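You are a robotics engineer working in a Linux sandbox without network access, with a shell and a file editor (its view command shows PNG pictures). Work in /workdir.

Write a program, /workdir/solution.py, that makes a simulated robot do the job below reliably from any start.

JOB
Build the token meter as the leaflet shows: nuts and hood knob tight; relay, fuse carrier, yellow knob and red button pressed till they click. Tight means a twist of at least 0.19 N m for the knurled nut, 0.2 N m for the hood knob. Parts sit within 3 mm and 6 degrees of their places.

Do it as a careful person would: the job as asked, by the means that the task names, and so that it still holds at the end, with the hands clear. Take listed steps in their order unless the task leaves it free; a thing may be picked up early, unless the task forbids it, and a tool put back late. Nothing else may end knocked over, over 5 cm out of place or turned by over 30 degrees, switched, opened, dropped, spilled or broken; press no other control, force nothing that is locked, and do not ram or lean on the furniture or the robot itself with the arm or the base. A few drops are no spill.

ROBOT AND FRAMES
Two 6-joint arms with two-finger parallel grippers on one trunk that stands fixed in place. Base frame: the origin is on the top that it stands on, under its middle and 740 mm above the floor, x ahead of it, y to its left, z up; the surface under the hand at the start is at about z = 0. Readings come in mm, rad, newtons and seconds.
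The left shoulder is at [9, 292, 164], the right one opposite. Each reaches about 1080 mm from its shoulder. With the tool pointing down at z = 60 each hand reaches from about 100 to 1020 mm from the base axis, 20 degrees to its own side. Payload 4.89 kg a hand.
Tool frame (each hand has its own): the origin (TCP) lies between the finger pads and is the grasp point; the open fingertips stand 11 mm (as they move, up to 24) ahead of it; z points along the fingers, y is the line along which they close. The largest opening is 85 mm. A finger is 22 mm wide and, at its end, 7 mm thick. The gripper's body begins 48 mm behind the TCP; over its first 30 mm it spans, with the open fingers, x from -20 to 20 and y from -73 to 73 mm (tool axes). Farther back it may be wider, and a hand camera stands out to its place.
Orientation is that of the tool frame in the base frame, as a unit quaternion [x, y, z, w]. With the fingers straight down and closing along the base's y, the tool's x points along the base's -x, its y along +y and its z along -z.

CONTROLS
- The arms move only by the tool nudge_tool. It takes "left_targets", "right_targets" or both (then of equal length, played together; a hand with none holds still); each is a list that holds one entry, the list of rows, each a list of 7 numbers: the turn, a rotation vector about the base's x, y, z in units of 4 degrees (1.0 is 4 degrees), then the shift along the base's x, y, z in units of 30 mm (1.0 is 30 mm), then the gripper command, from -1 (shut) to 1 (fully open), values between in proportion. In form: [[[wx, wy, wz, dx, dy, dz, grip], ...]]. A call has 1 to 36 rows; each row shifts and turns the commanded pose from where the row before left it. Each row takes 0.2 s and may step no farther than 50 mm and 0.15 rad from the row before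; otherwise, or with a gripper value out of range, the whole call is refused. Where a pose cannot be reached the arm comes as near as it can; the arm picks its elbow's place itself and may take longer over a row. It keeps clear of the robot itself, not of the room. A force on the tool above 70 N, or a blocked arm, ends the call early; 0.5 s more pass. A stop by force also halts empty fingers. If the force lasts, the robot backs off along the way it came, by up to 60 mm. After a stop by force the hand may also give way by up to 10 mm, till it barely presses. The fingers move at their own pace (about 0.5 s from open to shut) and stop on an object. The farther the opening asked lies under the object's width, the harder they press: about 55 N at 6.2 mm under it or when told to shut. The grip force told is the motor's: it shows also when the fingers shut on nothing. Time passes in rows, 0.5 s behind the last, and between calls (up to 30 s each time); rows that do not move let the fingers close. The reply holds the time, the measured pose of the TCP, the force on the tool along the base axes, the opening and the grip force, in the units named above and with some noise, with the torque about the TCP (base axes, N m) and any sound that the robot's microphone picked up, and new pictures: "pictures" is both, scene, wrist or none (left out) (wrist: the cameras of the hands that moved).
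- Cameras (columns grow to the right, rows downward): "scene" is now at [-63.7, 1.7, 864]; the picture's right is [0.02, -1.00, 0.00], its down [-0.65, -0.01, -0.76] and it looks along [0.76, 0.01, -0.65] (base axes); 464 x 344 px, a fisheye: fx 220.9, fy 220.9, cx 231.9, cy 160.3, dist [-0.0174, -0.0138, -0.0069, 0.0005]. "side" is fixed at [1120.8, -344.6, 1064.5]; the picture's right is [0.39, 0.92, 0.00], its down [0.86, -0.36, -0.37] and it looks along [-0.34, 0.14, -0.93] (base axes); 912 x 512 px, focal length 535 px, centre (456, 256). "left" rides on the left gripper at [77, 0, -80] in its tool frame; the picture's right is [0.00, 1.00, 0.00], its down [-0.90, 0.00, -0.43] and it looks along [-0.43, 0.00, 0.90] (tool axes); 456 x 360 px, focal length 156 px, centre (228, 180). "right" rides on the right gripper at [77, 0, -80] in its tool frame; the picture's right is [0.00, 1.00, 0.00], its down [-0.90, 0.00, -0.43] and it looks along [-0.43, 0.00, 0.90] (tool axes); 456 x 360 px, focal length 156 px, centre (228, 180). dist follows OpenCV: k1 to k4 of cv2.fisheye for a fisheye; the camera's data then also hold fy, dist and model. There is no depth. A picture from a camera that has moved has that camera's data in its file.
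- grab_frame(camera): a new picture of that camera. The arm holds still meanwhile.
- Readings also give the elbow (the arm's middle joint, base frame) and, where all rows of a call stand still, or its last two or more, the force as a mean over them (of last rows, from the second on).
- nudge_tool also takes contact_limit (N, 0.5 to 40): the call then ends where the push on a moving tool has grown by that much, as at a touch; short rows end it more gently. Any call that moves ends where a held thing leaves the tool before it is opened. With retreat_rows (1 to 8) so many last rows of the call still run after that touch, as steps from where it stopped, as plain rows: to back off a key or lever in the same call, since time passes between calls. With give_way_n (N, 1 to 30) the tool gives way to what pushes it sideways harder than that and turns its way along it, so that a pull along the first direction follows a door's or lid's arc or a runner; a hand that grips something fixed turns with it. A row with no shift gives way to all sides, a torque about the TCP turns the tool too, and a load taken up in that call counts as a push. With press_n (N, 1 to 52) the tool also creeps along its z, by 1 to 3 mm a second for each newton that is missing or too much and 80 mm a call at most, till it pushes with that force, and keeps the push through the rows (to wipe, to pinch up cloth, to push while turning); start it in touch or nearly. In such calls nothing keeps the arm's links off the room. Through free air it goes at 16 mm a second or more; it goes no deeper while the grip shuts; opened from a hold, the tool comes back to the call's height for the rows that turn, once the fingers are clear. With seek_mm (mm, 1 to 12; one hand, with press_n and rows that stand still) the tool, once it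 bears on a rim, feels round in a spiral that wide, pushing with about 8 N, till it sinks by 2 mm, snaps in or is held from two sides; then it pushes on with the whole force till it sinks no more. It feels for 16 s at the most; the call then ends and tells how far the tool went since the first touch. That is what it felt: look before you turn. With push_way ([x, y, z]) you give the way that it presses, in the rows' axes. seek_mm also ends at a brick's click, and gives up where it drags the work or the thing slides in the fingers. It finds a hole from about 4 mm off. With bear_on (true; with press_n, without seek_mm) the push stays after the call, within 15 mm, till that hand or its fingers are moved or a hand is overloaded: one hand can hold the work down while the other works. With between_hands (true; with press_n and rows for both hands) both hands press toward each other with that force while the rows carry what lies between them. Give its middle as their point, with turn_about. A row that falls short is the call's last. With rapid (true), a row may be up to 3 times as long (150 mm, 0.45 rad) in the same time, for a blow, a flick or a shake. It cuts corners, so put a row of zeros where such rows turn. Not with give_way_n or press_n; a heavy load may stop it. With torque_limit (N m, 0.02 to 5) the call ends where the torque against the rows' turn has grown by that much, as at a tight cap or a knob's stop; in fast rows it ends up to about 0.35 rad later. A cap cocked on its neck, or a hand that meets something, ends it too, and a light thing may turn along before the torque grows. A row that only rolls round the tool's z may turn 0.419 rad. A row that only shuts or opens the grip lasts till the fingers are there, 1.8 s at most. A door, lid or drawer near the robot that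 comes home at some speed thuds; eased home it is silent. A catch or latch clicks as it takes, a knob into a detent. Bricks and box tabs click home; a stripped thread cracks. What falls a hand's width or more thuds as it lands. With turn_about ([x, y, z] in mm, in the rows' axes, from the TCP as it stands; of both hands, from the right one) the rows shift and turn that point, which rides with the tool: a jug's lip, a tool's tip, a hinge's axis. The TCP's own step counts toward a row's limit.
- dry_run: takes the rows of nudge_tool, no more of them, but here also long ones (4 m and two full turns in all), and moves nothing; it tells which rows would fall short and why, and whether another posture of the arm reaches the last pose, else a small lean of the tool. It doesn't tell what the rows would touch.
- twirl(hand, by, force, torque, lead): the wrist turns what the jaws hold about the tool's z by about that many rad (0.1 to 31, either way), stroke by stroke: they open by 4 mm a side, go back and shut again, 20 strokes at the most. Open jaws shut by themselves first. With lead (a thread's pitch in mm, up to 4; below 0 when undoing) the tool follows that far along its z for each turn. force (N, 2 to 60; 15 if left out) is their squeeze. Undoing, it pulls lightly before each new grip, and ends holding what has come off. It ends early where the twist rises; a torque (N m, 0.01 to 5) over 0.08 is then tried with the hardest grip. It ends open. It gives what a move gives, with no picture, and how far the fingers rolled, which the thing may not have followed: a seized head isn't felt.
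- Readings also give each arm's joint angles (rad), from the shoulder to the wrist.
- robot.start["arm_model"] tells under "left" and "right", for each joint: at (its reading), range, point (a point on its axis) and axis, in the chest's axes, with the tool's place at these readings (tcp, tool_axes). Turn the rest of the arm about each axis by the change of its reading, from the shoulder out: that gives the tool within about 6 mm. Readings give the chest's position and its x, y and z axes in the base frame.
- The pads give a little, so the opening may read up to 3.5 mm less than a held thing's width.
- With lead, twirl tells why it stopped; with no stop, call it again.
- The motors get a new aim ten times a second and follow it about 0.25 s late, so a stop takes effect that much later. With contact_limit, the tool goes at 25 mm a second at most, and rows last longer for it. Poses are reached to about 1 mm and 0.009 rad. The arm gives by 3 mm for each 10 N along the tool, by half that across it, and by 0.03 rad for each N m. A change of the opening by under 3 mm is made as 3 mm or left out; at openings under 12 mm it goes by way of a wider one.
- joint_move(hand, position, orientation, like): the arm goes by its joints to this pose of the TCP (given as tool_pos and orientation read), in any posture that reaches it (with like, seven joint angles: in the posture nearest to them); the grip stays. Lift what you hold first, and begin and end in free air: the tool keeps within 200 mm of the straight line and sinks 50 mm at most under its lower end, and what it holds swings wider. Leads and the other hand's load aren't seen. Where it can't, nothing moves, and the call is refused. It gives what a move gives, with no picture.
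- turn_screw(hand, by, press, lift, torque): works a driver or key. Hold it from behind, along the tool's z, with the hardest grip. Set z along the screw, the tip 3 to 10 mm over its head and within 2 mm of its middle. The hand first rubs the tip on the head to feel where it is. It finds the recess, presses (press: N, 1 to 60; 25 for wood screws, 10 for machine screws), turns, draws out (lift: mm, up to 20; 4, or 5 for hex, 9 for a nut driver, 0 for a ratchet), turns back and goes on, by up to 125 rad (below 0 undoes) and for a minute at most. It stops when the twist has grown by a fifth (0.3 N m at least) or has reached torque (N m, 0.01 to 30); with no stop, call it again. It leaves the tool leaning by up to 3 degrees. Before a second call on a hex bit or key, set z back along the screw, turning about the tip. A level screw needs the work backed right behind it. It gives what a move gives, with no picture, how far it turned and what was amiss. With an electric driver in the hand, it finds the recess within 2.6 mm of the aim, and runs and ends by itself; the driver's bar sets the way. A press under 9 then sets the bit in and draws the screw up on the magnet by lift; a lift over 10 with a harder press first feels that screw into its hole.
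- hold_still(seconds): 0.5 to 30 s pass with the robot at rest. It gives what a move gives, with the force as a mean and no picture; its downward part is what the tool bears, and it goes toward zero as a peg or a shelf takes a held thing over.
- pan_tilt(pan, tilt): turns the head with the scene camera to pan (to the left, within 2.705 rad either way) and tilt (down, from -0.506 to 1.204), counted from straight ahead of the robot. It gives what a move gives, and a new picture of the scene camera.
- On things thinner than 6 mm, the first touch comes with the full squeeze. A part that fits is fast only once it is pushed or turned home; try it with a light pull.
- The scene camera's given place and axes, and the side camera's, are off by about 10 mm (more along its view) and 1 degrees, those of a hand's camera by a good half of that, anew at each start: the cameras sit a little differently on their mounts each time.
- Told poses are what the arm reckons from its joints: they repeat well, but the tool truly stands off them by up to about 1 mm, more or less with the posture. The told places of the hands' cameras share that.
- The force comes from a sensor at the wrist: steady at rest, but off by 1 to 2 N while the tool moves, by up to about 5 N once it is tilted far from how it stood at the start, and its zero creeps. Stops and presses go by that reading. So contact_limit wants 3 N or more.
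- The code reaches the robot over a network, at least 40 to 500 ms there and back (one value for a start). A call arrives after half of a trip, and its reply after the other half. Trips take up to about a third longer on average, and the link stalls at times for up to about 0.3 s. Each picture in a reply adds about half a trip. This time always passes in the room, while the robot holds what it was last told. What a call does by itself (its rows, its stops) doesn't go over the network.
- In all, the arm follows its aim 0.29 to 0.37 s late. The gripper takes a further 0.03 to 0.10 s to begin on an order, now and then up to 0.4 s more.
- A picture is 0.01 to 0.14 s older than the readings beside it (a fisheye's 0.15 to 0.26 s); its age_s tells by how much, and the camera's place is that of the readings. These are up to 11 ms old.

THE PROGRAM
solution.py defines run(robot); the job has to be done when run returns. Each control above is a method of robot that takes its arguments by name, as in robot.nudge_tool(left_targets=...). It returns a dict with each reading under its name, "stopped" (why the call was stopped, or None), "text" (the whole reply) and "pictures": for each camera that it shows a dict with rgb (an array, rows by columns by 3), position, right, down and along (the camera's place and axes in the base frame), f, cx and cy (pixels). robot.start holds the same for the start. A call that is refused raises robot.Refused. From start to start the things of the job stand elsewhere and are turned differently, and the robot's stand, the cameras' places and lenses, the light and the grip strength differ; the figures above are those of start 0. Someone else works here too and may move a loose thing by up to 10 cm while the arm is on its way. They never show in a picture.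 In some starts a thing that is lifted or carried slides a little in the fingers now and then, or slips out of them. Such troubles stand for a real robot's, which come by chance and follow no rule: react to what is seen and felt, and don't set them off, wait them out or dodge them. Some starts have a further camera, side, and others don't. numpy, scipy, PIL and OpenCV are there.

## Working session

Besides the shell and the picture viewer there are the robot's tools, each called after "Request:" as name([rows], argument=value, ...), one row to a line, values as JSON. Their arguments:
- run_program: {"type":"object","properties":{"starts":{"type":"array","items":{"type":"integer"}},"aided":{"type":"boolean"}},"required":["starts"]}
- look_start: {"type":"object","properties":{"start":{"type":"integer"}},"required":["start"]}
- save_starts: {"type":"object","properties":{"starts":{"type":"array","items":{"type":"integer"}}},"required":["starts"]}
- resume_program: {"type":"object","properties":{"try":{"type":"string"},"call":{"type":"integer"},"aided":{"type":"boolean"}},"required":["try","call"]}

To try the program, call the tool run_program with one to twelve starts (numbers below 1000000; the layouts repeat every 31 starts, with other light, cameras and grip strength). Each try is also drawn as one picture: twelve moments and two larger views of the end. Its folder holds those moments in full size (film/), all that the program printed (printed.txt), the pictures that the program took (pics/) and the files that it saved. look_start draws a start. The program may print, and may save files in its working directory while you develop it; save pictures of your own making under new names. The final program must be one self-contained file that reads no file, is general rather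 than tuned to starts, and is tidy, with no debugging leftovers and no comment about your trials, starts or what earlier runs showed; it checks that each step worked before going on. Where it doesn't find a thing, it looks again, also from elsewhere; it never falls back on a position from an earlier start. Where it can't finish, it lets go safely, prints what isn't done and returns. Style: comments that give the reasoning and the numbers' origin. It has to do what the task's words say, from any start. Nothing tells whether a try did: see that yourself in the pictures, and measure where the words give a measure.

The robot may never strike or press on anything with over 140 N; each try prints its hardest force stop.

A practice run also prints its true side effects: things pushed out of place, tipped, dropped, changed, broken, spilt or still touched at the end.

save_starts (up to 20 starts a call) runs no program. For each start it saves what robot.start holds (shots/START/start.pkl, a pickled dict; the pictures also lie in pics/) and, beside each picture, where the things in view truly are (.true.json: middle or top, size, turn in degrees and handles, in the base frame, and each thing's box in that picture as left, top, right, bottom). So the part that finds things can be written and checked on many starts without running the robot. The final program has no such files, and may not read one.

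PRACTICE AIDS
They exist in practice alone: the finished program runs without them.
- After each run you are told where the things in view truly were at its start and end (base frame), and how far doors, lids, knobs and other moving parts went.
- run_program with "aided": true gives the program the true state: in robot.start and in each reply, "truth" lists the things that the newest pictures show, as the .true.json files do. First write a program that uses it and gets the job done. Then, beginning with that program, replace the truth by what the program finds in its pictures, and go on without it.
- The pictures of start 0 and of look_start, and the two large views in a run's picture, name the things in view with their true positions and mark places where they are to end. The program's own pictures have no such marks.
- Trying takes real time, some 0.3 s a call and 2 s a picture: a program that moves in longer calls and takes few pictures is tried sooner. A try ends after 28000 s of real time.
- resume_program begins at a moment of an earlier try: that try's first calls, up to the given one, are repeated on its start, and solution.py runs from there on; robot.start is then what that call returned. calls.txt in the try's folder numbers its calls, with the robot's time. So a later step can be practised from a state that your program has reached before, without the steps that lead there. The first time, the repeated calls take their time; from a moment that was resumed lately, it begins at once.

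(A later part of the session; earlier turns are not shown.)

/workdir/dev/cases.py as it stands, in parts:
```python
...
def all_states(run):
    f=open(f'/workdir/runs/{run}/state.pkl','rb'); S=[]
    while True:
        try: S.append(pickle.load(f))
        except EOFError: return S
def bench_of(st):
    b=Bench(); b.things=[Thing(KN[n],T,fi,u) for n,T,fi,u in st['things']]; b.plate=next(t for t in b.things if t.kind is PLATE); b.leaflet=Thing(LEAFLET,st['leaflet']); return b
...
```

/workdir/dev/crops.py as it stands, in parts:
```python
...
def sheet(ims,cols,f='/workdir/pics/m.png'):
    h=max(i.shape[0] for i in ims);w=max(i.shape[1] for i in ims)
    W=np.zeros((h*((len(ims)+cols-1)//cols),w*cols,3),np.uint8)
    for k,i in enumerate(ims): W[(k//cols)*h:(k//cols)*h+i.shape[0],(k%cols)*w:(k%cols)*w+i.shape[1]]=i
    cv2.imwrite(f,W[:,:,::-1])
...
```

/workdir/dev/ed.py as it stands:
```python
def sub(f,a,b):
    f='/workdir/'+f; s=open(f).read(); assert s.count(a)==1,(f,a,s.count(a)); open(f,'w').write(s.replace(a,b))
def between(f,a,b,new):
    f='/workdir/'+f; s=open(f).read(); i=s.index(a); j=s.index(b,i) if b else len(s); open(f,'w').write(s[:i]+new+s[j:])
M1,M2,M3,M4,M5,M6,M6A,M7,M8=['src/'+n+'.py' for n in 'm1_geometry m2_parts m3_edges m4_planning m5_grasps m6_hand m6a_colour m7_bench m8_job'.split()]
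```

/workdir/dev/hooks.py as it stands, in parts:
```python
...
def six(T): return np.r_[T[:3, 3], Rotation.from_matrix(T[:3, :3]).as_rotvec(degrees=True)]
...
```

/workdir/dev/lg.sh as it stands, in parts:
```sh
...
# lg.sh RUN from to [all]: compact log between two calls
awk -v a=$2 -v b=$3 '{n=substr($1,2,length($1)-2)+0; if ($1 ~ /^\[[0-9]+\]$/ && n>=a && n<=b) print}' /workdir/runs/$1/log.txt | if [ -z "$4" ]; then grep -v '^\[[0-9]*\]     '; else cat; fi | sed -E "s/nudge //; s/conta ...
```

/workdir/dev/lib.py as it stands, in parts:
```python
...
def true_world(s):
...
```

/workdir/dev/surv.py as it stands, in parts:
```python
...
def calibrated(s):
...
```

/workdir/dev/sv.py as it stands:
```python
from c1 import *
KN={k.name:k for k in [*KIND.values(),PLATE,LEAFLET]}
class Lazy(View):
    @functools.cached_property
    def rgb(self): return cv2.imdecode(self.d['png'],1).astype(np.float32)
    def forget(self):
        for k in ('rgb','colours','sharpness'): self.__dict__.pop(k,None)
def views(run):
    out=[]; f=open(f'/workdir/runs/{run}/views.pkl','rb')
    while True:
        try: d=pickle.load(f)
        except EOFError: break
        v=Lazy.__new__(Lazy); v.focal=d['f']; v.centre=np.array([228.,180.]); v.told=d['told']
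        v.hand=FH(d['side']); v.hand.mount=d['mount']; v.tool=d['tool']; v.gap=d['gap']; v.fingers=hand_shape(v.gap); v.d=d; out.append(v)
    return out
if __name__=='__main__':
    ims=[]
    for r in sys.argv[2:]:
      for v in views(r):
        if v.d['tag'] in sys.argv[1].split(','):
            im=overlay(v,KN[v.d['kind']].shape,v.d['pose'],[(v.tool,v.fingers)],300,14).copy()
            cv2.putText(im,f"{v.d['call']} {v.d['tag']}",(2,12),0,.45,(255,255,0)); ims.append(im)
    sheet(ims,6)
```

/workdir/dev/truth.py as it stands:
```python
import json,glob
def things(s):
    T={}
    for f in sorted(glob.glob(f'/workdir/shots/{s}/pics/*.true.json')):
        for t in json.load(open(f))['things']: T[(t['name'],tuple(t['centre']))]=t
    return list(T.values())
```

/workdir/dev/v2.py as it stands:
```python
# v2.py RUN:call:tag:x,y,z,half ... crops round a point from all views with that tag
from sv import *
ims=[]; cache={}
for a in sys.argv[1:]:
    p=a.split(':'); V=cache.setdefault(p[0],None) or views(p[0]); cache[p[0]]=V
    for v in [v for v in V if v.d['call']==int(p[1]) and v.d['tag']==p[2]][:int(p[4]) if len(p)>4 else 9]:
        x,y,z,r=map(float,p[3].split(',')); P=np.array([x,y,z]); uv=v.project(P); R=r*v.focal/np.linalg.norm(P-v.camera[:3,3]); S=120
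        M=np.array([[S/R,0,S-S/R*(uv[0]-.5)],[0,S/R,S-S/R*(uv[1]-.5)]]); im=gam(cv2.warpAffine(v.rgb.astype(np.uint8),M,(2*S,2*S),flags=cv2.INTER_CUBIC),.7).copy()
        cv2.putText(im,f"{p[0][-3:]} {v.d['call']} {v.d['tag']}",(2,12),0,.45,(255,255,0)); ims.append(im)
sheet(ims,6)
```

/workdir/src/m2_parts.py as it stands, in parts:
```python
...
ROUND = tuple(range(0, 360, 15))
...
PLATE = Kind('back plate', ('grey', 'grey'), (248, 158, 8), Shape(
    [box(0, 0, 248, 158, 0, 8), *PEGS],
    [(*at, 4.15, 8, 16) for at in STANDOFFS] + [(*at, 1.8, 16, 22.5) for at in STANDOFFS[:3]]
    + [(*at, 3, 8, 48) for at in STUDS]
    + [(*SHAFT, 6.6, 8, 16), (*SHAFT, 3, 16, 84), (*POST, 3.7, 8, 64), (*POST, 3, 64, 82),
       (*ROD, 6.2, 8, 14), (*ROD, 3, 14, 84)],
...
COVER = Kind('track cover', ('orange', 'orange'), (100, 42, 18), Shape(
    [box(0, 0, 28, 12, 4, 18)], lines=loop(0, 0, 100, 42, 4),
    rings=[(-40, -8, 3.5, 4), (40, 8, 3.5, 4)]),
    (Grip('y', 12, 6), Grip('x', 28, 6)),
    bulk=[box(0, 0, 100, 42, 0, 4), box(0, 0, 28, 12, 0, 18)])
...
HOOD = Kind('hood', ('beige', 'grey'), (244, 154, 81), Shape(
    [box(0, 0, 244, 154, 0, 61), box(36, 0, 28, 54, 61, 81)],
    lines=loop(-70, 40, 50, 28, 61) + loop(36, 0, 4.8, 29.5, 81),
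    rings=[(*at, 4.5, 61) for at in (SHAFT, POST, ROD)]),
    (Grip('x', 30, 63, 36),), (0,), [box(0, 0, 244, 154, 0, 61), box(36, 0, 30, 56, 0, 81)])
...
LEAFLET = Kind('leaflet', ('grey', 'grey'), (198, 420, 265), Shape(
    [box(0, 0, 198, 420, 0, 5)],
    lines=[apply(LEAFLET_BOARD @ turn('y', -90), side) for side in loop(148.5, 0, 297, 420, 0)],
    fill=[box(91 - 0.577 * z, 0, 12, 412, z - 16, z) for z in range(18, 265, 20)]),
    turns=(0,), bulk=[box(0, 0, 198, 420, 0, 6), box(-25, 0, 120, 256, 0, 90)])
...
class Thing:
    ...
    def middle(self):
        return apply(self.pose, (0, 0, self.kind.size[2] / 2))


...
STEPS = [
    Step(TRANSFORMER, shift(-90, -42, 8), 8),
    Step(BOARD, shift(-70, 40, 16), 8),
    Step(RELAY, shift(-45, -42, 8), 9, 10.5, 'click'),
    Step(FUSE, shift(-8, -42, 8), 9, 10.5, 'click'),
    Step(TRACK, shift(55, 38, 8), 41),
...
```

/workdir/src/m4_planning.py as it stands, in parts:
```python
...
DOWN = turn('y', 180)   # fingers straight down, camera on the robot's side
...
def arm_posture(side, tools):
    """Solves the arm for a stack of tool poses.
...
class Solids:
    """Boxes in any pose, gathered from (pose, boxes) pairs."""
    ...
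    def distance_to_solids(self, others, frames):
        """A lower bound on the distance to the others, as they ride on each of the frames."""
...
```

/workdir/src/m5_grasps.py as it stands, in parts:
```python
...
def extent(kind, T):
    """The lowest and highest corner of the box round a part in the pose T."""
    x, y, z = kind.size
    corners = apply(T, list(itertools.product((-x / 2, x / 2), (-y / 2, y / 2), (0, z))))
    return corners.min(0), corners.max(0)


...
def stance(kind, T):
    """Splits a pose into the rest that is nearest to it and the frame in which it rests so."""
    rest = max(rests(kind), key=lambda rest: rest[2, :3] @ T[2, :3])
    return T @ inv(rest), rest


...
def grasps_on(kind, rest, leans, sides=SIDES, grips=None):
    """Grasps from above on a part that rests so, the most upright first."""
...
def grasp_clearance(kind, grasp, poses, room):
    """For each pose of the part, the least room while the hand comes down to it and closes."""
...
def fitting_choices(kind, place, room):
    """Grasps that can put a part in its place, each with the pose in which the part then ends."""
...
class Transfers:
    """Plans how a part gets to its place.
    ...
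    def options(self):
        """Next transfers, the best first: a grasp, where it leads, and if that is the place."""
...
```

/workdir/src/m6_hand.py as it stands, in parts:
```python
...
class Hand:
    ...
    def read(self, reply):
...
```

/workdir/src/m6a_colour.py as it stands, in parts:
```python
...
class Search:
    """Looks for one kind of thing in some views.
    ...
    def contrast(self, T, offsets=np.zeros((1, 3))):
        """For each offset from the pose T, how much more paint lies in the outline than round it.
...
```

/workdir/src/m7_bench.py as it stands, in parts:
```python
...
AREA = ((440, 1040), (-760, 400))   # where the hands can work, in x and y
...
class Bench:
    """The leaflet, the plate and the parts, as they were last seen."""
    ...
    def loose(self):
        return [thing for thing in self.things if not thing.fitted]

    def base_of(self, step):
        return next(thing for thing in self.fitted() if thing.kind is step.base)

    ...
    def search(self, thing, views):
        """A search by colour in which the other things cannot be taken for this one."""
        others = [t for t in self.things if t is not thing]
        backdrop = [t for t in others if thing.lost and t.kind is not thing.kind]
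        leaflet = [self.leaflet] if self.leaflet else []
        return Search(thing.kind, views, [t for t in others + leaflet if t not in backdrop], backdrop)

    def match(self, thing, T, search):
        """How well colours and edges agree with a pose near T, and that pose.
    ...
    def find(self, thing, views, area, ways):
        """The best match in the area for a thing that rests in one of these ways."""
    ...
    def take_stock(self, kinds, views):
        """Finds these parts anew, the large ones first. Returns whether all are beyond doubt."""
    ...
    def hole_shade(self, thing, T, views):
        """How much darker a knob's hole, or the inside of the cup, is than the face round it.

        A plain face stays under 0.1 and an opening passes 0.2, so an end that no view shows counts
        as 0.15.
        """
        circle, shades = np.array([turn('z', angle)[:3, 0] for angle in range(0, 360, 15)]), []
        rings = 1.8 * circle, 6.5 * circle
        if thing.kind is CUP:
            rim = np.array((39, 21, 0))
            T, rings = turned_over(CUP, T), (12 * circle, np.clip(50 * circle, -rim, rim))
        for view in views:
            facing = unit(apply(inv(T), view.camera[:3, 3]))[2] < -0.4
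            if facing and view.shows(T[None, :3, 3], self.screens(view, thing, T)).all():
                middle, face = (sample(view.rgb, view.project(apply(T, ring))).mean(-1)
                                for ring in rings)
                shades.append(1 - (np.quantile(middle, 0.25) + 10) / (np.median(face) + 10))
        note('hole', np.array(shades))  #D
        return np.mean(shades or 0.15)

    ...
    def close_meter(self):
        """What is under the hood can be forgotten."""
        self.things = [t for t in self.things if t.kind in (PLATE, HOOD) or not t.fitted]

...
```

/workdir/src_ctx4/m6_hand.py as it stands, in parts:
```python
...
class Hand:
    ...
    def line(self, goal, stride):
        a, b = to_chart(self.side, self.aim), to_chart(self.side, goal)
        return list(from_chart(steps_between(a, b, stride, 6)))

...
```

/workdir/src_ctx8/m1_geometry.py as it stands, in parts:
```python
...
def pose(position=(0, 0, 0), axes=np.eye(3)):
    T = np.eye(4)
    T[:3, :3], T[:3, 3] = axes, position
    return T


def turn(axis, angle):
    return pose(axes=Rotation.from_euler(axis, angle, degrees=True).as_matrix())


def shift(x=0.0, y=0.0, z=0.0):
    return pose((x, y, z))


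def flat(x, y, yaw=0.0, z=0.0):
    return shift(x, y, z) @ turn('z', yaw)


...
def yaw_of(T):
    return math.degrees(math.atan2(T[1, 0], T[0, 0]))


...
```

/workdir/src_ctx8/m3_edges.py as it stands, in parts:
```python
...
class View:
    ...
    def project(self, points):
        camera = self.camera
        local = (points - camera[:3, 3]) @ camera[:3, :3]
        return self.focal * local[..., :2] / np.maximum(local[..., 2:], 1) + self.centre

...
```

```bash
cd /workdir/dev && export OMP_NUM_THREADS=1 OPENBLAS_NUM_THREADS=1 && python3 - <<'E'
from ed import *
sub(M7,'''        A plain face stays under 0.1 and an opening passes 0.2, so an end that no view shows counts
        as 0.15.
''','''        A plain face stays under 0.25 and an opening passes 0.4, so an end that no view shows counts
        as 0.33.
''')
sub(M7,"shades or 0.15","shades or 0.33")
E
grep -h "hole \[0" ../runs/022*/log.txt | head -20
cat > x4.py <<'E'
from cases import *
st=[s for s in all_states('022_start118') if s['what']=='hunt' and s['calls']==239][0]
b=bench_of(st); th=b.things[st['thing']]; th.pose=flat(1000.35,-44.98,-62.44)
print(six(b.leaflet.pose)); print([(t.kind.name,t.pose[:2,3].round(),round(yaw_of(t.pose))) for t in b.things])
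room=b.room(th); bare=b.room(*b.things)
for g in grasps_on(COVER,np.eye(4),range(-55,56,5),['left']):
    tool=th.pose@g.tool; sl=arm_posture(g.side,np.array([tool,shift(z=40)@tool]))[2]
    if sl[0]>0: print(g.side,g.width,round(math.degrees(math.acos(-tool[2,2]))),round(yaw_of(tool@DOWN)),sl,grasp_clearance(COVER,g,th.pose,room),grasp_clearance(COVER,g,th.pose,bare))
E
python3 x4.py
```

```text
[795] hole [0.85 0.88 0.92 0.94]
[112] hole [0.86 0.87 0.93 0.91]
[55] hole [0.89 0.85 0.94 0.94]
[77] hole [0.88 0.86 0.92 0.93]
[330] hole [0.01 0.03 0.01 0.02]
[ 498.86 -218.43    0.16   -0.     -0.     -3.36]
[('hood', array([810., 132.]), -53), ('back plate', array([ 785., -251.]), 90), ('cash cup', array([ 849., -610.]), 150), ('token track', array([ 873., -429.]), 163), ('timer board', array([ 642., -484.]), -19), ('track cover', array([1000.,  -45.]), -62), ('transformer', array([ 594., -576.]), 2), ('relay', array([ 778., -447.]), -23), ('hood knob', array([812., -74.]), 3), ('yellow knob', array([ 668., -432.]), 0), ('knurled nut', array([ 977., -212.]), 11), ('knurled nut', array([ 928., -321.]), 8), ('fuse carrier', array([ 678., -364.]), 105), ('red button', array([872., -96.]), -3), ('gauge rail', array([981.,  49.]), 169), ('magnet', array([ 667., -251.]), 0)]
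left 12 55 -62 [ 8.64 10.79] [-1.] [-1.]
left 12 50 -62 [5.15 6.1 ] [-1.] [-1.]
left 12 50 118 [5.15 6.1 ] [-4.34] [5.15]
left 12 55 118 [ 8.64 10.79] [-19.41] [8.64]
```

```bash
cd /workdir/runs && ls | tr '\n' ' '; ls 022_start118; cat > ../dev/mv.py <<'E'
# parts that stand elsewhere than at the last state although no hand took them
from cases import *
import os
for run in sorted(os.listdir('/workdir/runs')):
    if run[:3]<sys.argv[1] or not os.path.exists(f'/workdir/runs/{run}/log.txt'): continue
    last={}
    for l in open(f'/workdir/runs/{run}/log.txt'):
        m=re.match(r'\[(\d+)\] (plan|identify|find) (\D+?) (right|left|[\d.\[-])',l)
        if 'closed to' in l or 'not where' in l: print('   ',run,l.strip())
E
cd ../dev; python3 mv.py 019 | head -70
```

```text
002_start1 004_start0 005_start0 006_start0 007_start0 008_start0 009_start0 009_start11 009_start16 009_start23 010_start0 010_start5 011_start0 011_start1 011_start10 011_start11 011_start2 011_start3 011_start4 011_start5 011_start6 011_start7 011_start8 011_start9 012_start0 012_start3 013_start3 014_start3 015_start3 016_start0 016_start1 016_start10 016_start11 016_start12 016_start2 016_start4 016_start5 016_start6 016_start7 016_start8 016_start9 017_start0 017_start2 018_start0 018_start1 018_start10 018_start5 018_start8 019_start100 019_start101 019_start102 020_start103 020_start104 020_start105 020_start106 020_start107 020_start108 021_start110 021_start111 021_start112 021_start113 021_start114 021_start115 022_start116 022_start117 022_start118 calls.txt
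film
film.png
log.txt
pics
printed.txt
solution.py
state.pkl
text.txt
views.pkl
    019_start100 [71] TROUBLE the fingers closed to 36.4 mm on the relay
    021_start111 [488] TROUBLE the fingers closed to 12.0 mm on the fuse carrier
    021_start112 [160] TROUBLE the relay is not where it was seen
    021_start113 [448] TROUBLE the fingers closed to 1.7 mm on the magnet
    022_start116 [104] FLIP trouble the timer board is not where it was seen
    022_start116 [131] TROUBLE the timer board is not where it was seen
    022_start117 [65] FLIP trouble the fingers closed to 32.5 mm on the timer board
    022_start118 [225] TROUBLE the fingers closed to 16.5 mm on the track cover
    022_start118 [335] TROUBLE the gauge rail is not where it was seen
    022_start118 [362] TROUBLE the fingers closed to 0.0 mm on the gauge rail
```

```bash
cd /workdir/dev && export OMP_NUM_THREADS=1 && cat > mv.py <<'E'
# parts that stand elsewhere than in the survey before any hand took them
from cases import *
import os
for run in sorted(os.listdir('/workdir/runs')):
    if run[:3]<sys.argv[1] or not os.path.exists(f'/workdir/runs/{run}/state.pkl'): continue
    S=all_states(run); first={}
    for n,T,*_ in S[0]['things']: first.setdefault(n,[]).append(T[:2,3])
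    done=set(); out=[]
    for l in open(f'/workdir/runs/{run}/log.txt'):
        m=re.match(r'\[(\d+)\] plan (\D+?) (right|left) [^\[]*\[([^\]]*)\]',l)
        if m and m[2] not in done:
            p=np.array(m[4].split(),float)[:2]; q=min(first.get(m[2],[p]),key=lambda q:math.dist(p,q))
            if math.dist(p,q)>25: out.append(f'{m[2]} {q.round()}->{p.round()}'); done.add(m[2])
        m=re.match(r'\[(\d+)\] gripped|.*set down|.*lowered|.*slipped',l)
        if 'plan' in l: cur=re.match(r'\[(\d+)\] plan (\D+?) (right|left)',l); cur=cur and cur[2]
        if m and 'cur' in globals(): done.add(cur)
    print(run,out)
E
python3 mv.py 019; python3 - <<'E'
from lib import *
P=np.array([t.pose[:2,3] for s in range(31) for t in true_world(s)[0]]); print(P.min(0),P.max(0)); print(np.sort(P[:,0])[::-1][:40])
print([(round(x),round(y)) for x,y in P if x>960])
print([(round(x),round(y)) for x,y in P if x<560])
E
```

```text
019_start100 ['relay [ 628. -499.]->[ 647. -428.]']
019_start101 []
019_start102 []
020_start103 []
020_start104 []
020_start105 []
020_start106 ['timer board [ 796. -282.]->[ 746. -413.]']
020_start107 []
020_start108 []
021_start110 ['fuse carrier [ 897. -468.]->[ 861. -364.]']
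021_start111 ['transformer [ 724. -574.]->[ 797. -302.]', 'fuse carrier [ 634. -100.]->[587. -16.]', 'token track [ 749. -377.]->[ 767. -423.]', 'cash cup [ 889. -383.]->[825. -88.]']
021_start112 []
021_start113 ['token track [ 845. -388.]->[ 776. -111.]', 'magnet [944.  57.]->[1008.   -5.]', 'gauge rail [ 969. -382.]->[ 911. -188.]']
021_start114 ['magnet [ 886. -619.]->[ 743. -434.]', 'gauge rail [ 910. -275.]->[ 754. -202.]']
021_start115 ['timer board [ 703. -583.]->[ 704. -533.]', 'gauge rail [ 702. -444.]->[ 748. -180.]', 'hood knob [ 914. -177.]->[ 943. -181.]']
022_start116 []
022_start117 []
022_start118 []
[ 500. -710.] [1012.  347.]
[1012.   1006.   1004.   1003.   1002.    997.    997.    993.    991.    989.    989.    989.    987.    986.    985.    985.    985.    984.    984.    982.    981.
  979.    979.    978.    978.    977.    976.67  976.    976.    976.    975.    975.    975.    974.    974.    972.    970.    970.    970.    969.  ]
[(970, -89), (986, -99), (1002, 35), (967, 150), (981, -433), (977, 8), (975, -260), (969, -117), (972, 22), (984, 155), (969, -138), (1003, -229), (979, 51), (967, -451), (991, -42), (975, -89), (961, -523), (974, -425), (977, -351), (985, -278), (1012, -325), (997, -36), (984, -72), (985, 71), (968, -441), (967, 338), (962, -428), (970, 1), (963, -406), (978, 340), (989, -410), (970, -21), (985, 88), (975, -432), (978, -320), (974, -381), (961, -40), (967, -194), (989, -216), (989, 50), (979, -212), (976, -347), (993, -186), (976, 34), (1006, 172), (976, -313), (997, 259), (961, -44), (987, -89), (1004, 19), (982, -656)]
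[(500, -528)]
```

View /workdir/start0/pics/000_side.png

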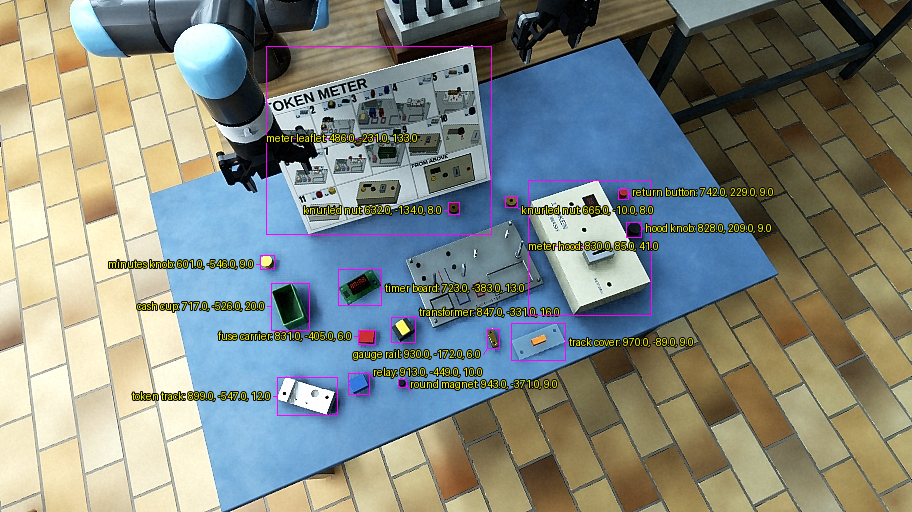

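```bash
cd /workdir/dev && export OMP_NUM_THREADS=1 OPENBLAS_NUM_THREADS=1 && cat t2.py; cat > mv2.py <<'E'
# random moves by 'someone': how often has the planner no way?  mv2.py seed count
from lib import *
def world(s,k):
    things,plate,leaf=true_world(s); b=Bench(); b.leaflet=Thing(LEAFLET,leaf); b.plate=Thing(PLATE,plate,True); b.things=[b.plate,*things]
    for step in STEPS[:k]:
        th=next(t for t in b.loose() if t.kind is step.kind); th.pose=b.base_of(step).pose@step.place; th.fitted=True
        if step.kind is HOOD: b.close_meter()
    return b,next(t for t in b.loose() if t.kind is STEPS[k].kind)
def plan_all(b,th,step,n=4):
    place=b.base_of(step).pose@step.place
    fits=list(fitting_choices(step.kind,place,b.room(*b.things))); txt=''
    for k in range(n):
        t0=time.time()
        o=next((o for spare in (0,-5) for o in Transfers(th,fits,b.room(th,spare=spare)).options()),None)
        if o is None: return txt+f' FAIL({time.time()-t0:.0f}s)'
        g,end,fin=o; tool=th.pose@g.tool
        txt+=f' {g.side[0]}{math.degrees(math.acos(min(1,-tool[2,2]))):.0f} w{g.width:.0f} p{g.play:.0f} ({time.time()-t0:.0f}s)'+('' if fin else f'>{end[0,3]:.0f},{end[1,3]:.0f},{end[2,2]:.0f}')
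        th.pose=end
        if fin: return txt
    return txt+' LONG'
def cases(seed,count):
    rng=np.random.default_rng(seed); n=0
    while n<count:
        s,k=int(rng.integers(31)),int(rng.integers(15)); b,th=world(s,k); a=rng.uniform(0,2*np.pi); r=rng.uniform(60,100)
        T=shift(r*math.cos(a),r*math.sin(a))@shift(*th.pose[:3,3])@turn('z',rng.uniform(-30,30))@pose(axes=th.pose[:3,:3])
        if extent(th.kind,T)[1][0]>1050 or T[0,3]>1020 or b.room(th).distance_to_solids(Solids([(np.eye(4),th.kind.bulk)]),T[None])[0]<10: continue
        n+=1; th.pose=T; yield n,s,k,b,th
if __name__=='__main__':
    only=[int(a) for a in sys.argv[3:]]
    for n,s,k,b,th in cases(int(sys.argv[1]),int(sys.argv[2])):
        if only and n not in only: continue
        at=th.pose[:2,3].round(); print(n,s,th.kind.name,at,round(yaw_of(stance(th.kind,th.pose)[0])),plan_all(b,th,STEPS[k],1 if not only else 4),flush=True)
E
(python3 mv2.py 1 300 > /tmp/mv1.txt &  python3 mv2.py 2 300 > /tmp/mv2.txt; wait); grep -c . /tmp/mv?.txt; grep FAIL /tmp/mv?.txt
```

```text
from lib import *
for s in range(int(sys.argv[1]),int(sys.argv[2])):
    W,plate,leaf=true_world(s); t0=time.time(); n=0; line=[]
    LF=Thing(LEAFLET,leaf).solids()+[(np.eye(4),FURNITURE)]
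    for st in STEPS:
        th=[t for t in W if t.kind is st.kind and not t.fitted][0]
        if 'FLIP' in sys.argv and th.kind in (RELAY,FUSE): th.pose=flat(*th.pose[:2,3])@rests(th.kind)[1]
        fits=list(fitting_choices(st.kind,plate@st.place,Solids(LF)))
        room=Solids(LF+[(plate,PLATE.bulk)]+[(t.pose,t.kind.bulk) for t in W if t is not th])
        txt=''; p0=th.pose[:2,3]
        for k in range(5):
            try: g,end,fin=next(Transfers(th,fits,room).options())
            except (StopIteration,IndexError) as e: txt+=' FAIL'; break
            r=route(g.side,shift(z=40)@th.pose@g.tool,shift(z=95 if fin else 20)@end@g.tool,g.width,room,[(inv(g.tool),st.kind.bulk)])
            txt+=f' {g.side[0]}{math.degrees(math.acos(min(1,-(th.pose@g.tool)[2,2]))):.0f}'+('' if r else 'NOROUTE')+('' if fin else f'>{end[0,3]:.0f},{end[1,3]:.0f}'); th.pose=end
            n+=1
            if fin: break
        th.pose=plate@st.place; th.fitted=True
        if txt.count('>')>(2 if th.kind in (RELAY,FUSE) else 1) or 'FAIL' in txt or 'NOROUTE' in txt or th.kind is HOOD: line.append(f'{st.kind.name[-6:]}({p0[0]:.0f},{p0[1]:.0f}){txt}')
    print(s,n,round(time.time()-t0),' | '.join(line),flush=True)
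/tmp/mv1.txt:300
/tmp/mv2.txt:300
/tmp/mv1.txt:5 13 knurled nut [1011. -119.] 77  FAIL(8s)
/tmp/mv1.txt:16 17 magnet [1017. -206.] 89  FAIL(9s)
/tmp/mv1.txt:87 14 knurled nut [1015. -162.] 58  FAIL(8s)
/tmp/mv1.txt:111 12 fuse carrier [1003. -180.] -13  FAIL(8s)
/tmp/mv1.txt:175 2 yellow knob [1010. -276.] 79  FAIL(9s)
/tmp/mv1.txt:205 27 magnet [1013. -106.] -140  FAIL(8s)
/tmp/mv2.txt:203 5 gauge rail [994. -93.] 179  FAIL(8s)
```

```bash
cd /workdir/dev && export OMP_NUM_THREADS=1 OPENBLAS_NUM_THREADS=1 && grep -h "find " ../runs/022_start118/log.txt | head -20 | sed 's/np.float64//g' | cut -c1-150; for r in ../runs/02[0-2]*; do echo -n "$r: "; grep -h "\] find " $r/log.txt | awk '{n=substr($1,2,length($1)-2)+0; if (n<45) print}' | sed -E 's/np.float(64|32)//g; s/\[[0-9]+\] find //; s/[a-z]+ ([a-z]+) \[/\1 [/; s/ \[\(?([0-9.]+).*/ \1/' | tr '\n' ','; echo; done; cat d1.py surv.py
```

```text
[6] find leaflet [(2.14), (2.14), (1.5), (1.5)] [ 498.86 -218.43    0.16   -0.     -0.     -3.36]
[13] find hood [(2.24), (2.24), (2.08), (2.08)] [809.62 131.71  -0.49   0.     0.   -53.49]
[13] find back plate [(2.24), (2.24), (2.24), (1.89)] [ 783.75 -250.5    -0.54    0.      0.01   89.96]
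[13] find cash cup [(1.72), (1.72), (1.72), 0.0] [ 887.15 -579.39   -0.08    0.     -0.    155.76]
[13] find token track [(2.15), (2.15), (2.03), (2.03)] [ 873.27 -428.5    -0.21   -0.      0.    162.72]
[13] find timer board [(1.72), (1.56), (0.51), (0.5)] [ 642.24 -484.46   -0.16   -0.      0.    -18.93]
[13] find track cover [(1.43), 0.0] [ 953.53 -111.81   -0.06   -0.     -0.     92.03]
[13] find transformer [(1.69), (0.79), (0.78), 0.0] [ 593.81 -576.02   -0.     -0.      0.      1.77]
[13] find relay [(1.47), (1.46), (0.99), (0.97)] [ 777.73 -447.29    9.91  -99.41   43.4    99.41]
[13] find hood knob [(1.83), (0.7), (0.36), 0.0] [811.89 -73.74  -0.05  -0.    -0.     3.01]
[13] find yellow knob [(1.99), (1.05), (0.81), 0.0] [ 680.64 -562.51    0.01    0.     -0.    -13.5 ]
[13] find knurled nut [(1.58), (0.34), (0.29), 0.0] [ 976.84 -212.38   -0.04   -0.     -0.     10.5 ]
[13] find knurled nut [(0.98), (0.34), (0.29), 0.0] [ 927.76 -320.84    0.      0.      0.      7.5 ]
[13] find fuse carrier [(1.87), (1.83), (1.36), (1.35)] [ 677.87 -364.39    5.94  -81.02   60.86   81.02]
[13] find red button [(1.45), 0.0] [871.52 -96.33  -0.04   0.    -0.    -3.  ]
[13] find gauge rail [(1.13), 0.0] [981.32  48.59   0.01   0.     0.   168.81]
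[13] find magnet [(1.63), (0.58), (0.29), 0.0] [ 906.69 -268.46   -0.     -0.     -0.     15.  ]
[332] find gauge rail [(0.93), 0.0] [991.72  58.33  -0.    -0.     0.    88.25]
../runs/020_start103: leaflet 2.13,hood 2.35,plate 2.04,cup 1.92,track 2.25,board 1.71,cover 1.59,transformer 2.03,relay 1.5,knob 2.11,knob 2.09,nut 1.84,nut 1.75,carrier 1.68,button 1.55,rail 1.98,magnet 1.96,
../runs/020_start104: leaflet 2.23,hood 2.42,plate 2.32,cup 1.85,track 2.27,board 1.71,cover 1.71,transformer 1.86,relay 1.49,knob 1.96,knob 1.76,nut 1.86,nut 1.68,carrier 1.73,button 1.46,rail 1.83,magnet 1.75,
../runs/020_start105: leaflet 1.7,hood 2.45,plate 2.06,cup 1.8,track 2.24,board 1.68,cover 1.44,transformer 1.61,relay 1.41,knob 1.79,knob 1.78,nut 1.54,nut 1.47,carrier 1.48,button 1.28,rail 1.57,magnet 1.79,
../runs/020_start106: leaflet 2.06,hood 2.16,plate 1.67,cup 1.52,track 1.76,board 1.3,cover 0.84,transformer 1.59,relay 1.12,knob 1.34,knob 1.22,nut 1.16,nut 1.14,carrier 1.39,button 0.99,rail 1.03,magnet 0.37,hood 2.13,plate 1.77,cup 1.55,track 1.97,board 0.77,cover 1.21,transformer 1.55,relay 1.2,knob 1.42,knob 1.35,nut 1.19,nut 0.35,carrier 1.45,button 1.1,rail 1.24,magnet 0.4,
../runs/020_start107: leaflet 2.12,hood 2.4,plate 2.28,cup 1.89,track 2.17,board 1.79,cover 1.47,transformer 1.87,relay 1.59,knob 1.8,knob 1.73,nut 1.68,nut 1.38,carrier 1.91,button 1.18,rail 1.35,magnet 0.56,hood 2.46,plate 2.35,cup 1.92,track 2.3,board 1.82,cover 1.41,transformer 1.88,relay 1.54,knob 1.83,knob 1.87,nut 1.83,nut 1.46,carrier 1.96,button 1.42,rail 1.49,magnet 0.35,
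../runs/020_start108: leaflet 2.21,hood 2.43,plate 2.16,cup 1.82,track 2.07,board 1.69,cover 1.6,transformer 1.86,relay 1.47,knob 1.77,knob 2.08,nut 1.86,nut 1.37,carrier 1.62,button 1.27,rail 1.78,magnet 1.74,
../runs/021_start110: leaflet 2.16,hood 2.44,plate 2.26,cup 1.76,track 2.01,board 1.56,cover 1.43,transformer 1.64,relay 1.56,knob 1.73,knob 1.87,nut 1.51,nut 1.12,carrier 1.6,button 1.39,rail 1.73,magnet 1.6,
../runs/021_start111: leaflet 1.9,hood 2.23,plate 1.96,cup 1.73,track 2.16,board 1.17,cover 1.2,transformer 1.52,relay 1.1,knob 1.72,knob 1.64,nut 0.85,nut 1.22,carrier 1.52,button 1.25,rail 0.9,magnet 0.6,hood 2.17,plate 1.86,cup 1.78,track 2.16,board 1.33,cover 1.39,transformer 1.5,relay 1.17,knob 1.71,knob 1.88,nut 1.34,nut 1.4,carrier 1.64,button 1.34,rail 1.61,magnet 0.55,hood 2.18,plate 1.88,cup 1.8,track 2.17,board 1.4,cover 1.35,transformer 1.66,relay 1.2,knob 1.78,knob 1.85,nut 1.44,nut 1.36,carrier 1.7,button 1.44,rail 1.61,magnet 0.43,
../runs/021_start112: leaflet 1.96,hood 2.41,plate 1.89,cup 1.37,track 1.87,board 1.3,cover 1.53,transformer 1.51,relay 1.02,knob 1.75,knob 1.74,nut 1.66,nut 1.61,carrier 1.49,button 1.25,rail 1.46,magnet 1.3,
../runs/021_start113: leaflet 2.0,hood 2.5,plate 2.22,cup 1.93,track 2.2,board 1.76,cover 1.4,transformer 1.82,relay 1.46,knob 1.84,knob 1.85,nut 1.57,nut 1.42,carrier 1.63,button 1.59,rail 1.52,magnet 1.63,
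../runs/021_start114: leaflet 2.24,hood 2.31,plate 2.1,cup 1.54,track 2.3,board 1.68,cover 1.51,transformer 1.96,relay 1.36,knob 1.77,knob 1.9,nut 1.56,nut 1.51,carrier 1.98,button 1.48,rail 1.51,magnet 1.7,
../runs/021_start115: leaflet 1.86,hood 2.2,plate 2.01,cup 1.74,track 1.79,board 1.4,cover 1.3,transformer 1.55,relay 1.32,knob 1.38,knob 1.38,nut 1.6,nut 1.53,carrier 1.62,button 1.43,rail 1.6,magnet 1.46,
../runs/022_start116: leaflet 2.06,hood 2.42,plate 2.22,cup 1.77,track 1.97,board 1.58,cover 1.32,transformer 1.72,relay 1.23,knob 1.87,knob 1.77,nut 1.59,nut 1.53,carrier 1.79,button 1.29,rail 1.75,magnet 1.78,
../runs/022_start117: leaflet 2.1,hood 2.4,plate 2.31,cup 1.87,track 2.06,board 1.8,cover 1.48,transformer 1.6,relay 1.29,knob 1.94,knob 1.82,nut 1.8,nut 1.76,carrier 1.9,button 1.6,rail 1.8,magnet 1.81,
../runs/022_start118: leaflet 2.14,hood 2.24,plate 2.24,cup 1.72,track 2.15,board 1.72,cover 1.43,transformer 1.69,relay 1.47,knob 1.83,knob 1.99,nut 1.58,nut 0.98,carrier 1.87,button 1.45,rail 1.13,magnet 1.63,
from surv import *
for s in map(int,sys.argv[1:]):
    H,V,W,plate,leaf=calibrated(s); W=W+[Thing(PLATE,plate)]; t0=time.time(); b=Bench(); L=Thing(LEAFLET,np.eye(4))
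    sc,L.pose=b.find(L,[V[k] for k in ('leaf','startright','startleft','fingerL','R0')],((330,800),AREA[1]),[np.eye(4)]); b.leaflet=L
    line=[f'{s} leaf {sc:.2f} {change(leaf,L.pose)[[0,1,5]]} t{time.time()-t0:.0f}']; t0=time.time()
    S=[]; f0=b.find
    def f(th,*a): r=f0(th,*a); S.append((th,r[0])); return r
    b.find=f; b.take_stock([st.kind for st in STEPS]+[PLATE],[V[k] for k in ['R0','R1','R2','R3','L0','L1']])
    for th,sc in S:
        kind,T=th.kind,th.pose; tr=min((t for t in W if t.kind is kind),key=lambda t:np.linalg.norm(t.middle()-th.middle()))
        a=(yaw_of(stance(kind,T)[0])-yaw_of(stance(kind,tr.pose)[0])+180)%360-180 if kind.turns!=ROUND else 0
        if kind.turns==(0,180): a=(a+90)%180-90
        d=np.linalg.norm(tr.middle()-th.middle()); bad=d>4.5 or 8<abs(a) or stance(kind,T)[1][2,2]!=stance(kind,tr.pose)[1][2,2]
        line.append(f"{kind.name[:2]}{kind.name[-1]}{sc*100:.0f}"+(f' <<d{d:.0f} a{a:.0f}>>' if bad else ''))
    print(*line,round(time.time()-t0),flush=True)
# cache: calibrated survey views + refined true things for run 011
from c1 import *
import os
def calibrated(s):
    H,V=load(s); W,plate,leaf=true_world(s); f=f'/workdir/dev/cache_{s}.pkl'
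    if os.path.exists(f):
        m,plate,poses=pickle.load(open(f,'rb'))
        for k in H: H[k].mount=m[k]
        for t,T in zip(W,poses): t.pose=T
    else:
        calibrate_on_fingers(H['right'],[V['startright'],V['leaf']]); calibrate_on_fingers(H['left'],[V['startleft'],V['fingerL']])
        pv=[V[f'P{k}'] for k in range(7)]; h=H['right']; best=[]
        for dx,dy in itertools.product((-6,0,6),(-6,0,6)):
            p=shift(dx,dy)@plate
            x,q=align(lambda x:[(v,PLATE.shape,p@flat(*x),[(v.tool,v.fingers)]) for v in pv[:1]],[8,8,3],(6,4,2)); best.append((q,p@flat(*x)))
        plate=max(best,key=lambda b:b[0])[1]
        x,q=align(lambda x:[(v,PLATE.shape,as_seen(v,x[:6],plate@flat(*x[6:9])),[(v.tool,v.fingers)]) for v in pv],[8,8,12,.6,.6,.6,5,5,2],(4,3,2,1.5,1.5)); h.mount=nudged(h.mount,x[:6]); plate=plate@flat(*x[6:9])
        print(s,q,six(plate))
        pickle.dump(({k:H[k].mount for k in H},plate,[t.pose for t in W]),open(f,'wb'))
    return H,V,W,plate,leaf
if __name__=='__main__':
    for s in range(12): calibrated(s)
```

```bash
cd /workdir/dev && export OMP_NUM_THREADS=1 OPENBLAS_NUM_THREADS=1 && C=$(python3 -c "
from sv import *
print([v.d['call'] for v in views('022_start118') if v.d['tag']=='survey'][0])") && python3 v2.py 022_start118:$C:survey:929,-317,5,45 022_start118:$C:survey:989,50,5,45 022_start118:$C:survey:977,-212,5,45
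```

```text
(no output)
```

View /workdir/pics/m.png

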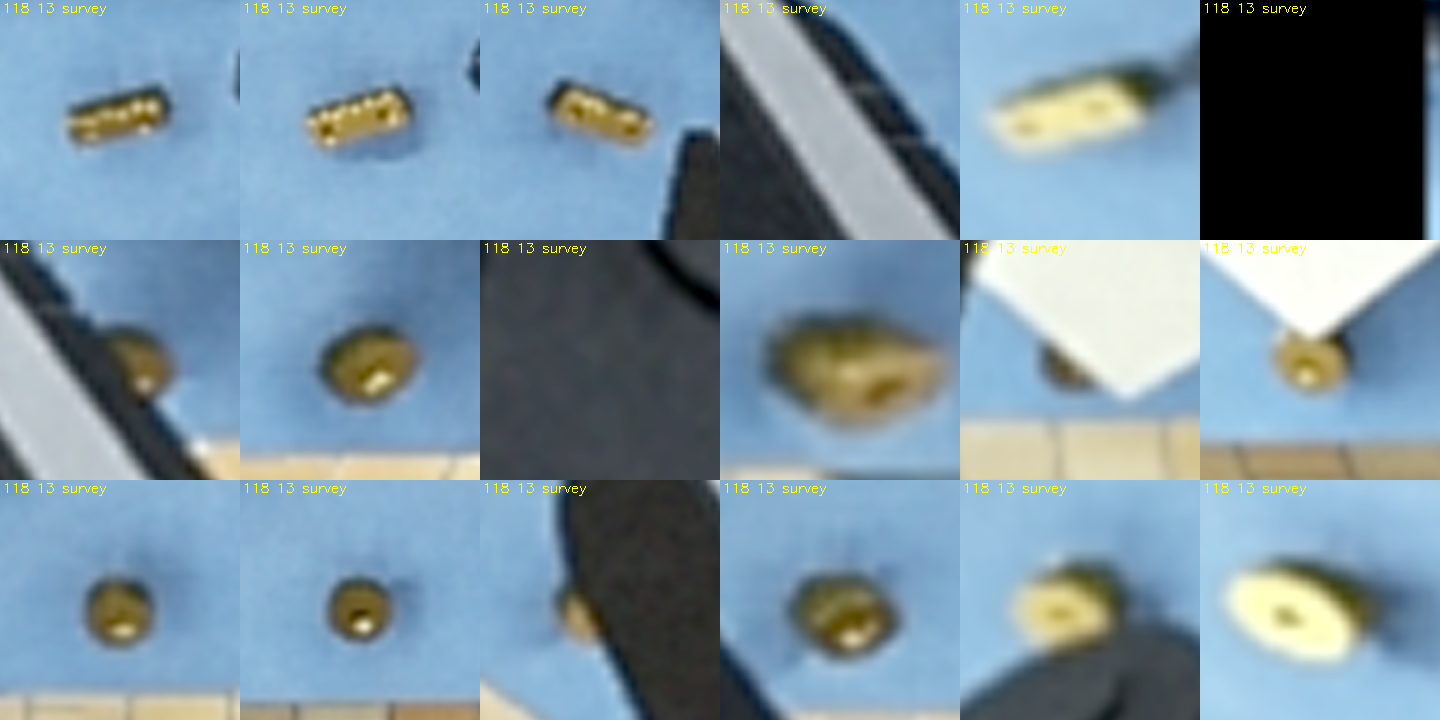

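```bash
cd /workdir/dev && export OMP_NUM_THREADS=1 OPENBLAS_NUM_THREADS=1 && cat > x5.py <<'E'
from cases import *
run=sys.argv[1]; st=all_states(run)[0]; b=bench_of(st); kind=KN[sys.argv[2]]; at=np.array(sys.argv[3].split(','),float)
V=[v for v in views(run) if v.d['tag']=='survey'][:int(sys.argv[4])]
b.things=[t for t in b.things if np.prod(t.kind.size)>np.prod(kind.size)]
th=Thing(kind,flat(*at)); S=b.search(th,V); VERBOSE[0]=True
print(b.match(th,th.pose,S)[0],S.contrast(th.pose))
for k,v in enumerate(V): print(k,S.read(k,th.middle()[None]), Search.contrast(b.search(th,[v]),th.pose))
b.find(th,V,AREA,[np.eye(4)])
ims=[]
for k,v in enumerate(V):
    im=v.rgb.astype(np.uint8).copy(); ev=S.images[k]; im[ev[...,2]<.5]//=3; im[ev[...,:2].max(-1)>.3]=(255,0,255); cv2.circle(im,tuple(v.project(th.middle()).astype(int).tolist()),12,(255,255,0)); ims.append(im)
sheet(ims,3)
E
python3 x5.py 022_start118 "knurled nut" 989,50 6 2>&1 | sed 's/np.float64//g'
```

```text
1.2034789947409787 [0.31]
0 [[-0.  0.  0.]] [0.]
1 [[-0.  0.  0.]] [0.12]
2 [[ 0. -0.  0.]] [0.]
3 [[-0.  0.  0.]] [0.]
4 [[-0.  0.  0.]] [0.]
5 [[-0.3   0.98  1.  ]] [0.29]
lead [ 976. -212.    9.] 0.49
lead [892. 188.   9.] 0.34
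lead [872. 216.   9.] 0.34
lead [912. 160.   9.] 0.32
lead [852. 240.   9.] 0.31
lead [ 904. -548.    9.] 0.3
find knurled nut [(1.58), (0.34), (0.29), 0.0] [ 976.84 -212.38   -0.04   -0.     -0.     10.5 ]
```

View /workdir/pics/m.png

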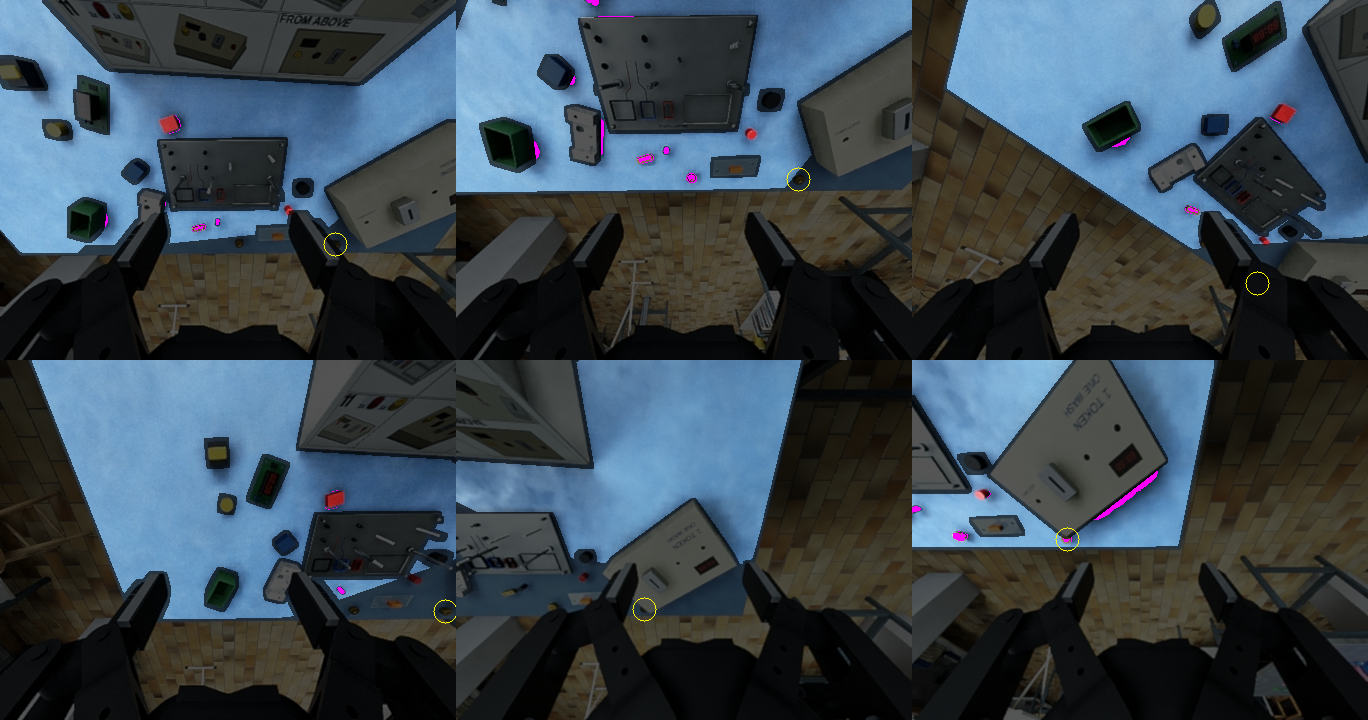

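```bash
cd /workdir/dev && export OMP_NUM_THREADS=1 OPENBLAS_NUM_THREADS=1 && cat > d5.py <<'E'
# survey regression on recorded runs: d5.py RUN...
from cases import *
for run in sys.argv[1:]:
    s=int(run.split('start')[1]); W,plate,leaf=true_world(s); W=W+[Thing(PLATE,plate)]; t0=time.time()
    if run[:3]=='011':
        from surv import calibrated
        H,V,W,plate,leaf=calibrated(s); W=W+[Thing(PLATE,plate)]; b=Bench(); b.leaflet=Thing(LEAFLET,leaf); V=[V[k] for k in ['R0','R1','R2','R3','L0','L1']]
    else:
        b=bench_of(all_states(run)[0]); V=[v for v in views(run) if v.d['tag']=='survey']; V=[v for v in V if v.d['call']==V[0].d['call']]
    if not V: continue
    S={}; f0=b.find
    def f(th,*a): r=f0(th,*a); S[th]=r[0]; return r
    b.find=f; ok=b.take_stock([PLATE]+[st.kind for st in STEPS],V); line=[run[4:],str(len(V)),'ok' if ok else 'MORE']
    for th in b.things:
        sc=S[th]; kind,T=th.kind,th.pose; tr=min((t for t in W if t.kind is kind),key=lambda t:np.linalg.norm(t.middle()-th.middle()))
        a=(yaw_of(stance(kind,T)[0])-yaw_of(stance(kind,tr.pose)[0])+180)%360-180 if kind.turns!=ROUND else 0
        if kind.turns==(0,180): a=(a+90)%180-90
        d=np.linalg.norm(tr.middle()-th.middle()); bad=d>6 or 10<abs(a) or stance(kind,T)[1][2,2]!=stance(kind,tr.pose)[1][2,2]
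        if bad or sc<1.25: line.append(f"{kind.name}:{sc:.2f}"+(f' <<d{d:.0f} a{a:.0f}>>' if bad else ''))
    left=[t.kind for t in W]
    for th in b.things: left.remove(th.kind)
    print(*line,['MISSING '+k.name+str([t.pose[:2,3].round() for t in W if t.kind is k]) for k in left] or '',round(time.time()-t0),flush=True)
E
cat > d5.sh <<'E'
export OMP_NUM_THREADS=1 OPENBLAS_NUM_THREADS=1; cd /workdir/runs; R=$(ls -d 011_* 019_* 02[0-9]_* 03[0-9]_* 2>/dev/null); cd ../dev; echo $R | xargs -n 3 -P 2 python3 d5.py | sort
E
bash d5.sh
```

```text
Still running in the background as job /tmp/bash_jobs.1000/ba74afea7263 (pid 9752).
```

```bash
cat /tmp/bash_jobs.1000/ba74afea7263/stdout /tmp/bash_jobs.1000/ba74afea7263/stderr | cut -c1-260 | tail -50
```

```text
start0 6 ok  44
start1 6 MORE track cover:0.95 <<d319 a-73>> transformer:1.23 relay:0.92 gauge rail:0.64 <<d331 a47>>  45
start10 6 ok  49
start100 6 MORE track cover:0.72 <<d7 a58>> relay:1.17 knurled nut:1.16 red button:1.17  44
start101 6 ok track cover:1.01 <<d72 a-14>> knurled nut:1.22 knurled nut:1.10 <<d490 a0>> gauge rail:1.36 <<d3 a-26>>  46
start102 6 MORE track cover:0.77 <<d5 a-90>> relay:1.21 knurled nut:1.22 red button:1.19  44
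start103 6 ok  42
start104 6 ok  47
start105 6 ok  46
start106 6 MORE track cover:0.78 <<d5 a71>> relay:1.12 yellow knob:1.22 knurled nut:1.16 knurled nut:1.15 red button:0.99 <<d6 a0>> gauge rail:1.03 <<d7 a3>> ['MISSING magnet[array([ 665., -244.])]'] 47
start107 6 MORE red button:1.18 ['MISSING magnet[array([ 940., -279.])]'] 45
start108 6 ok  47
start11 6 ok  45
start110 6 ok knurled nut:1.12 <<d7 a0>>  47
start111 6 MORE timer board:1.17 relay:1.10 knurled nut:0.85 <<d457 a0>> knurled nut:1.22 gauge rail:0.90 <<d564 a45>> ['MISSING magnet[array([ 906., -460.])]'] 46
start112 6 ok relay:1.02 red button:1.25  45
start113 6 ok  45
start114 6 ok  45
start115 6 ok track cover:1.10 hood knob:1.38 <<d10 a0>> yellow knob:1.38 <<d9 a0>> knurled nut:1.53 <<d6 a0>>  43
start116 6 ok relay:1.23  46
start117 6 ok  45
start118 6 ok knurled nut:0.98 <<d120 a0>> gauge rail:1.13 <<d369 a63>>  45
start2 6 MORE track cover:0.75 <<d13 a-64>>  46
start3 6 ok track cover:1.14 relay:1.24  45
start4 6 ok knurled nut:1.21 red button:1.11  48
start5 6 ok relay:1.24  49
start6 6 ok  45
start7 6 MORE ['MISSING magnet[array([ 927., -116.])]'] 47
start8 6 ok relay:1.21 red button:1.16  48
start9 6 ok track cover:0.98 <<d2 a28>> knurled nut:1.14  45
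```

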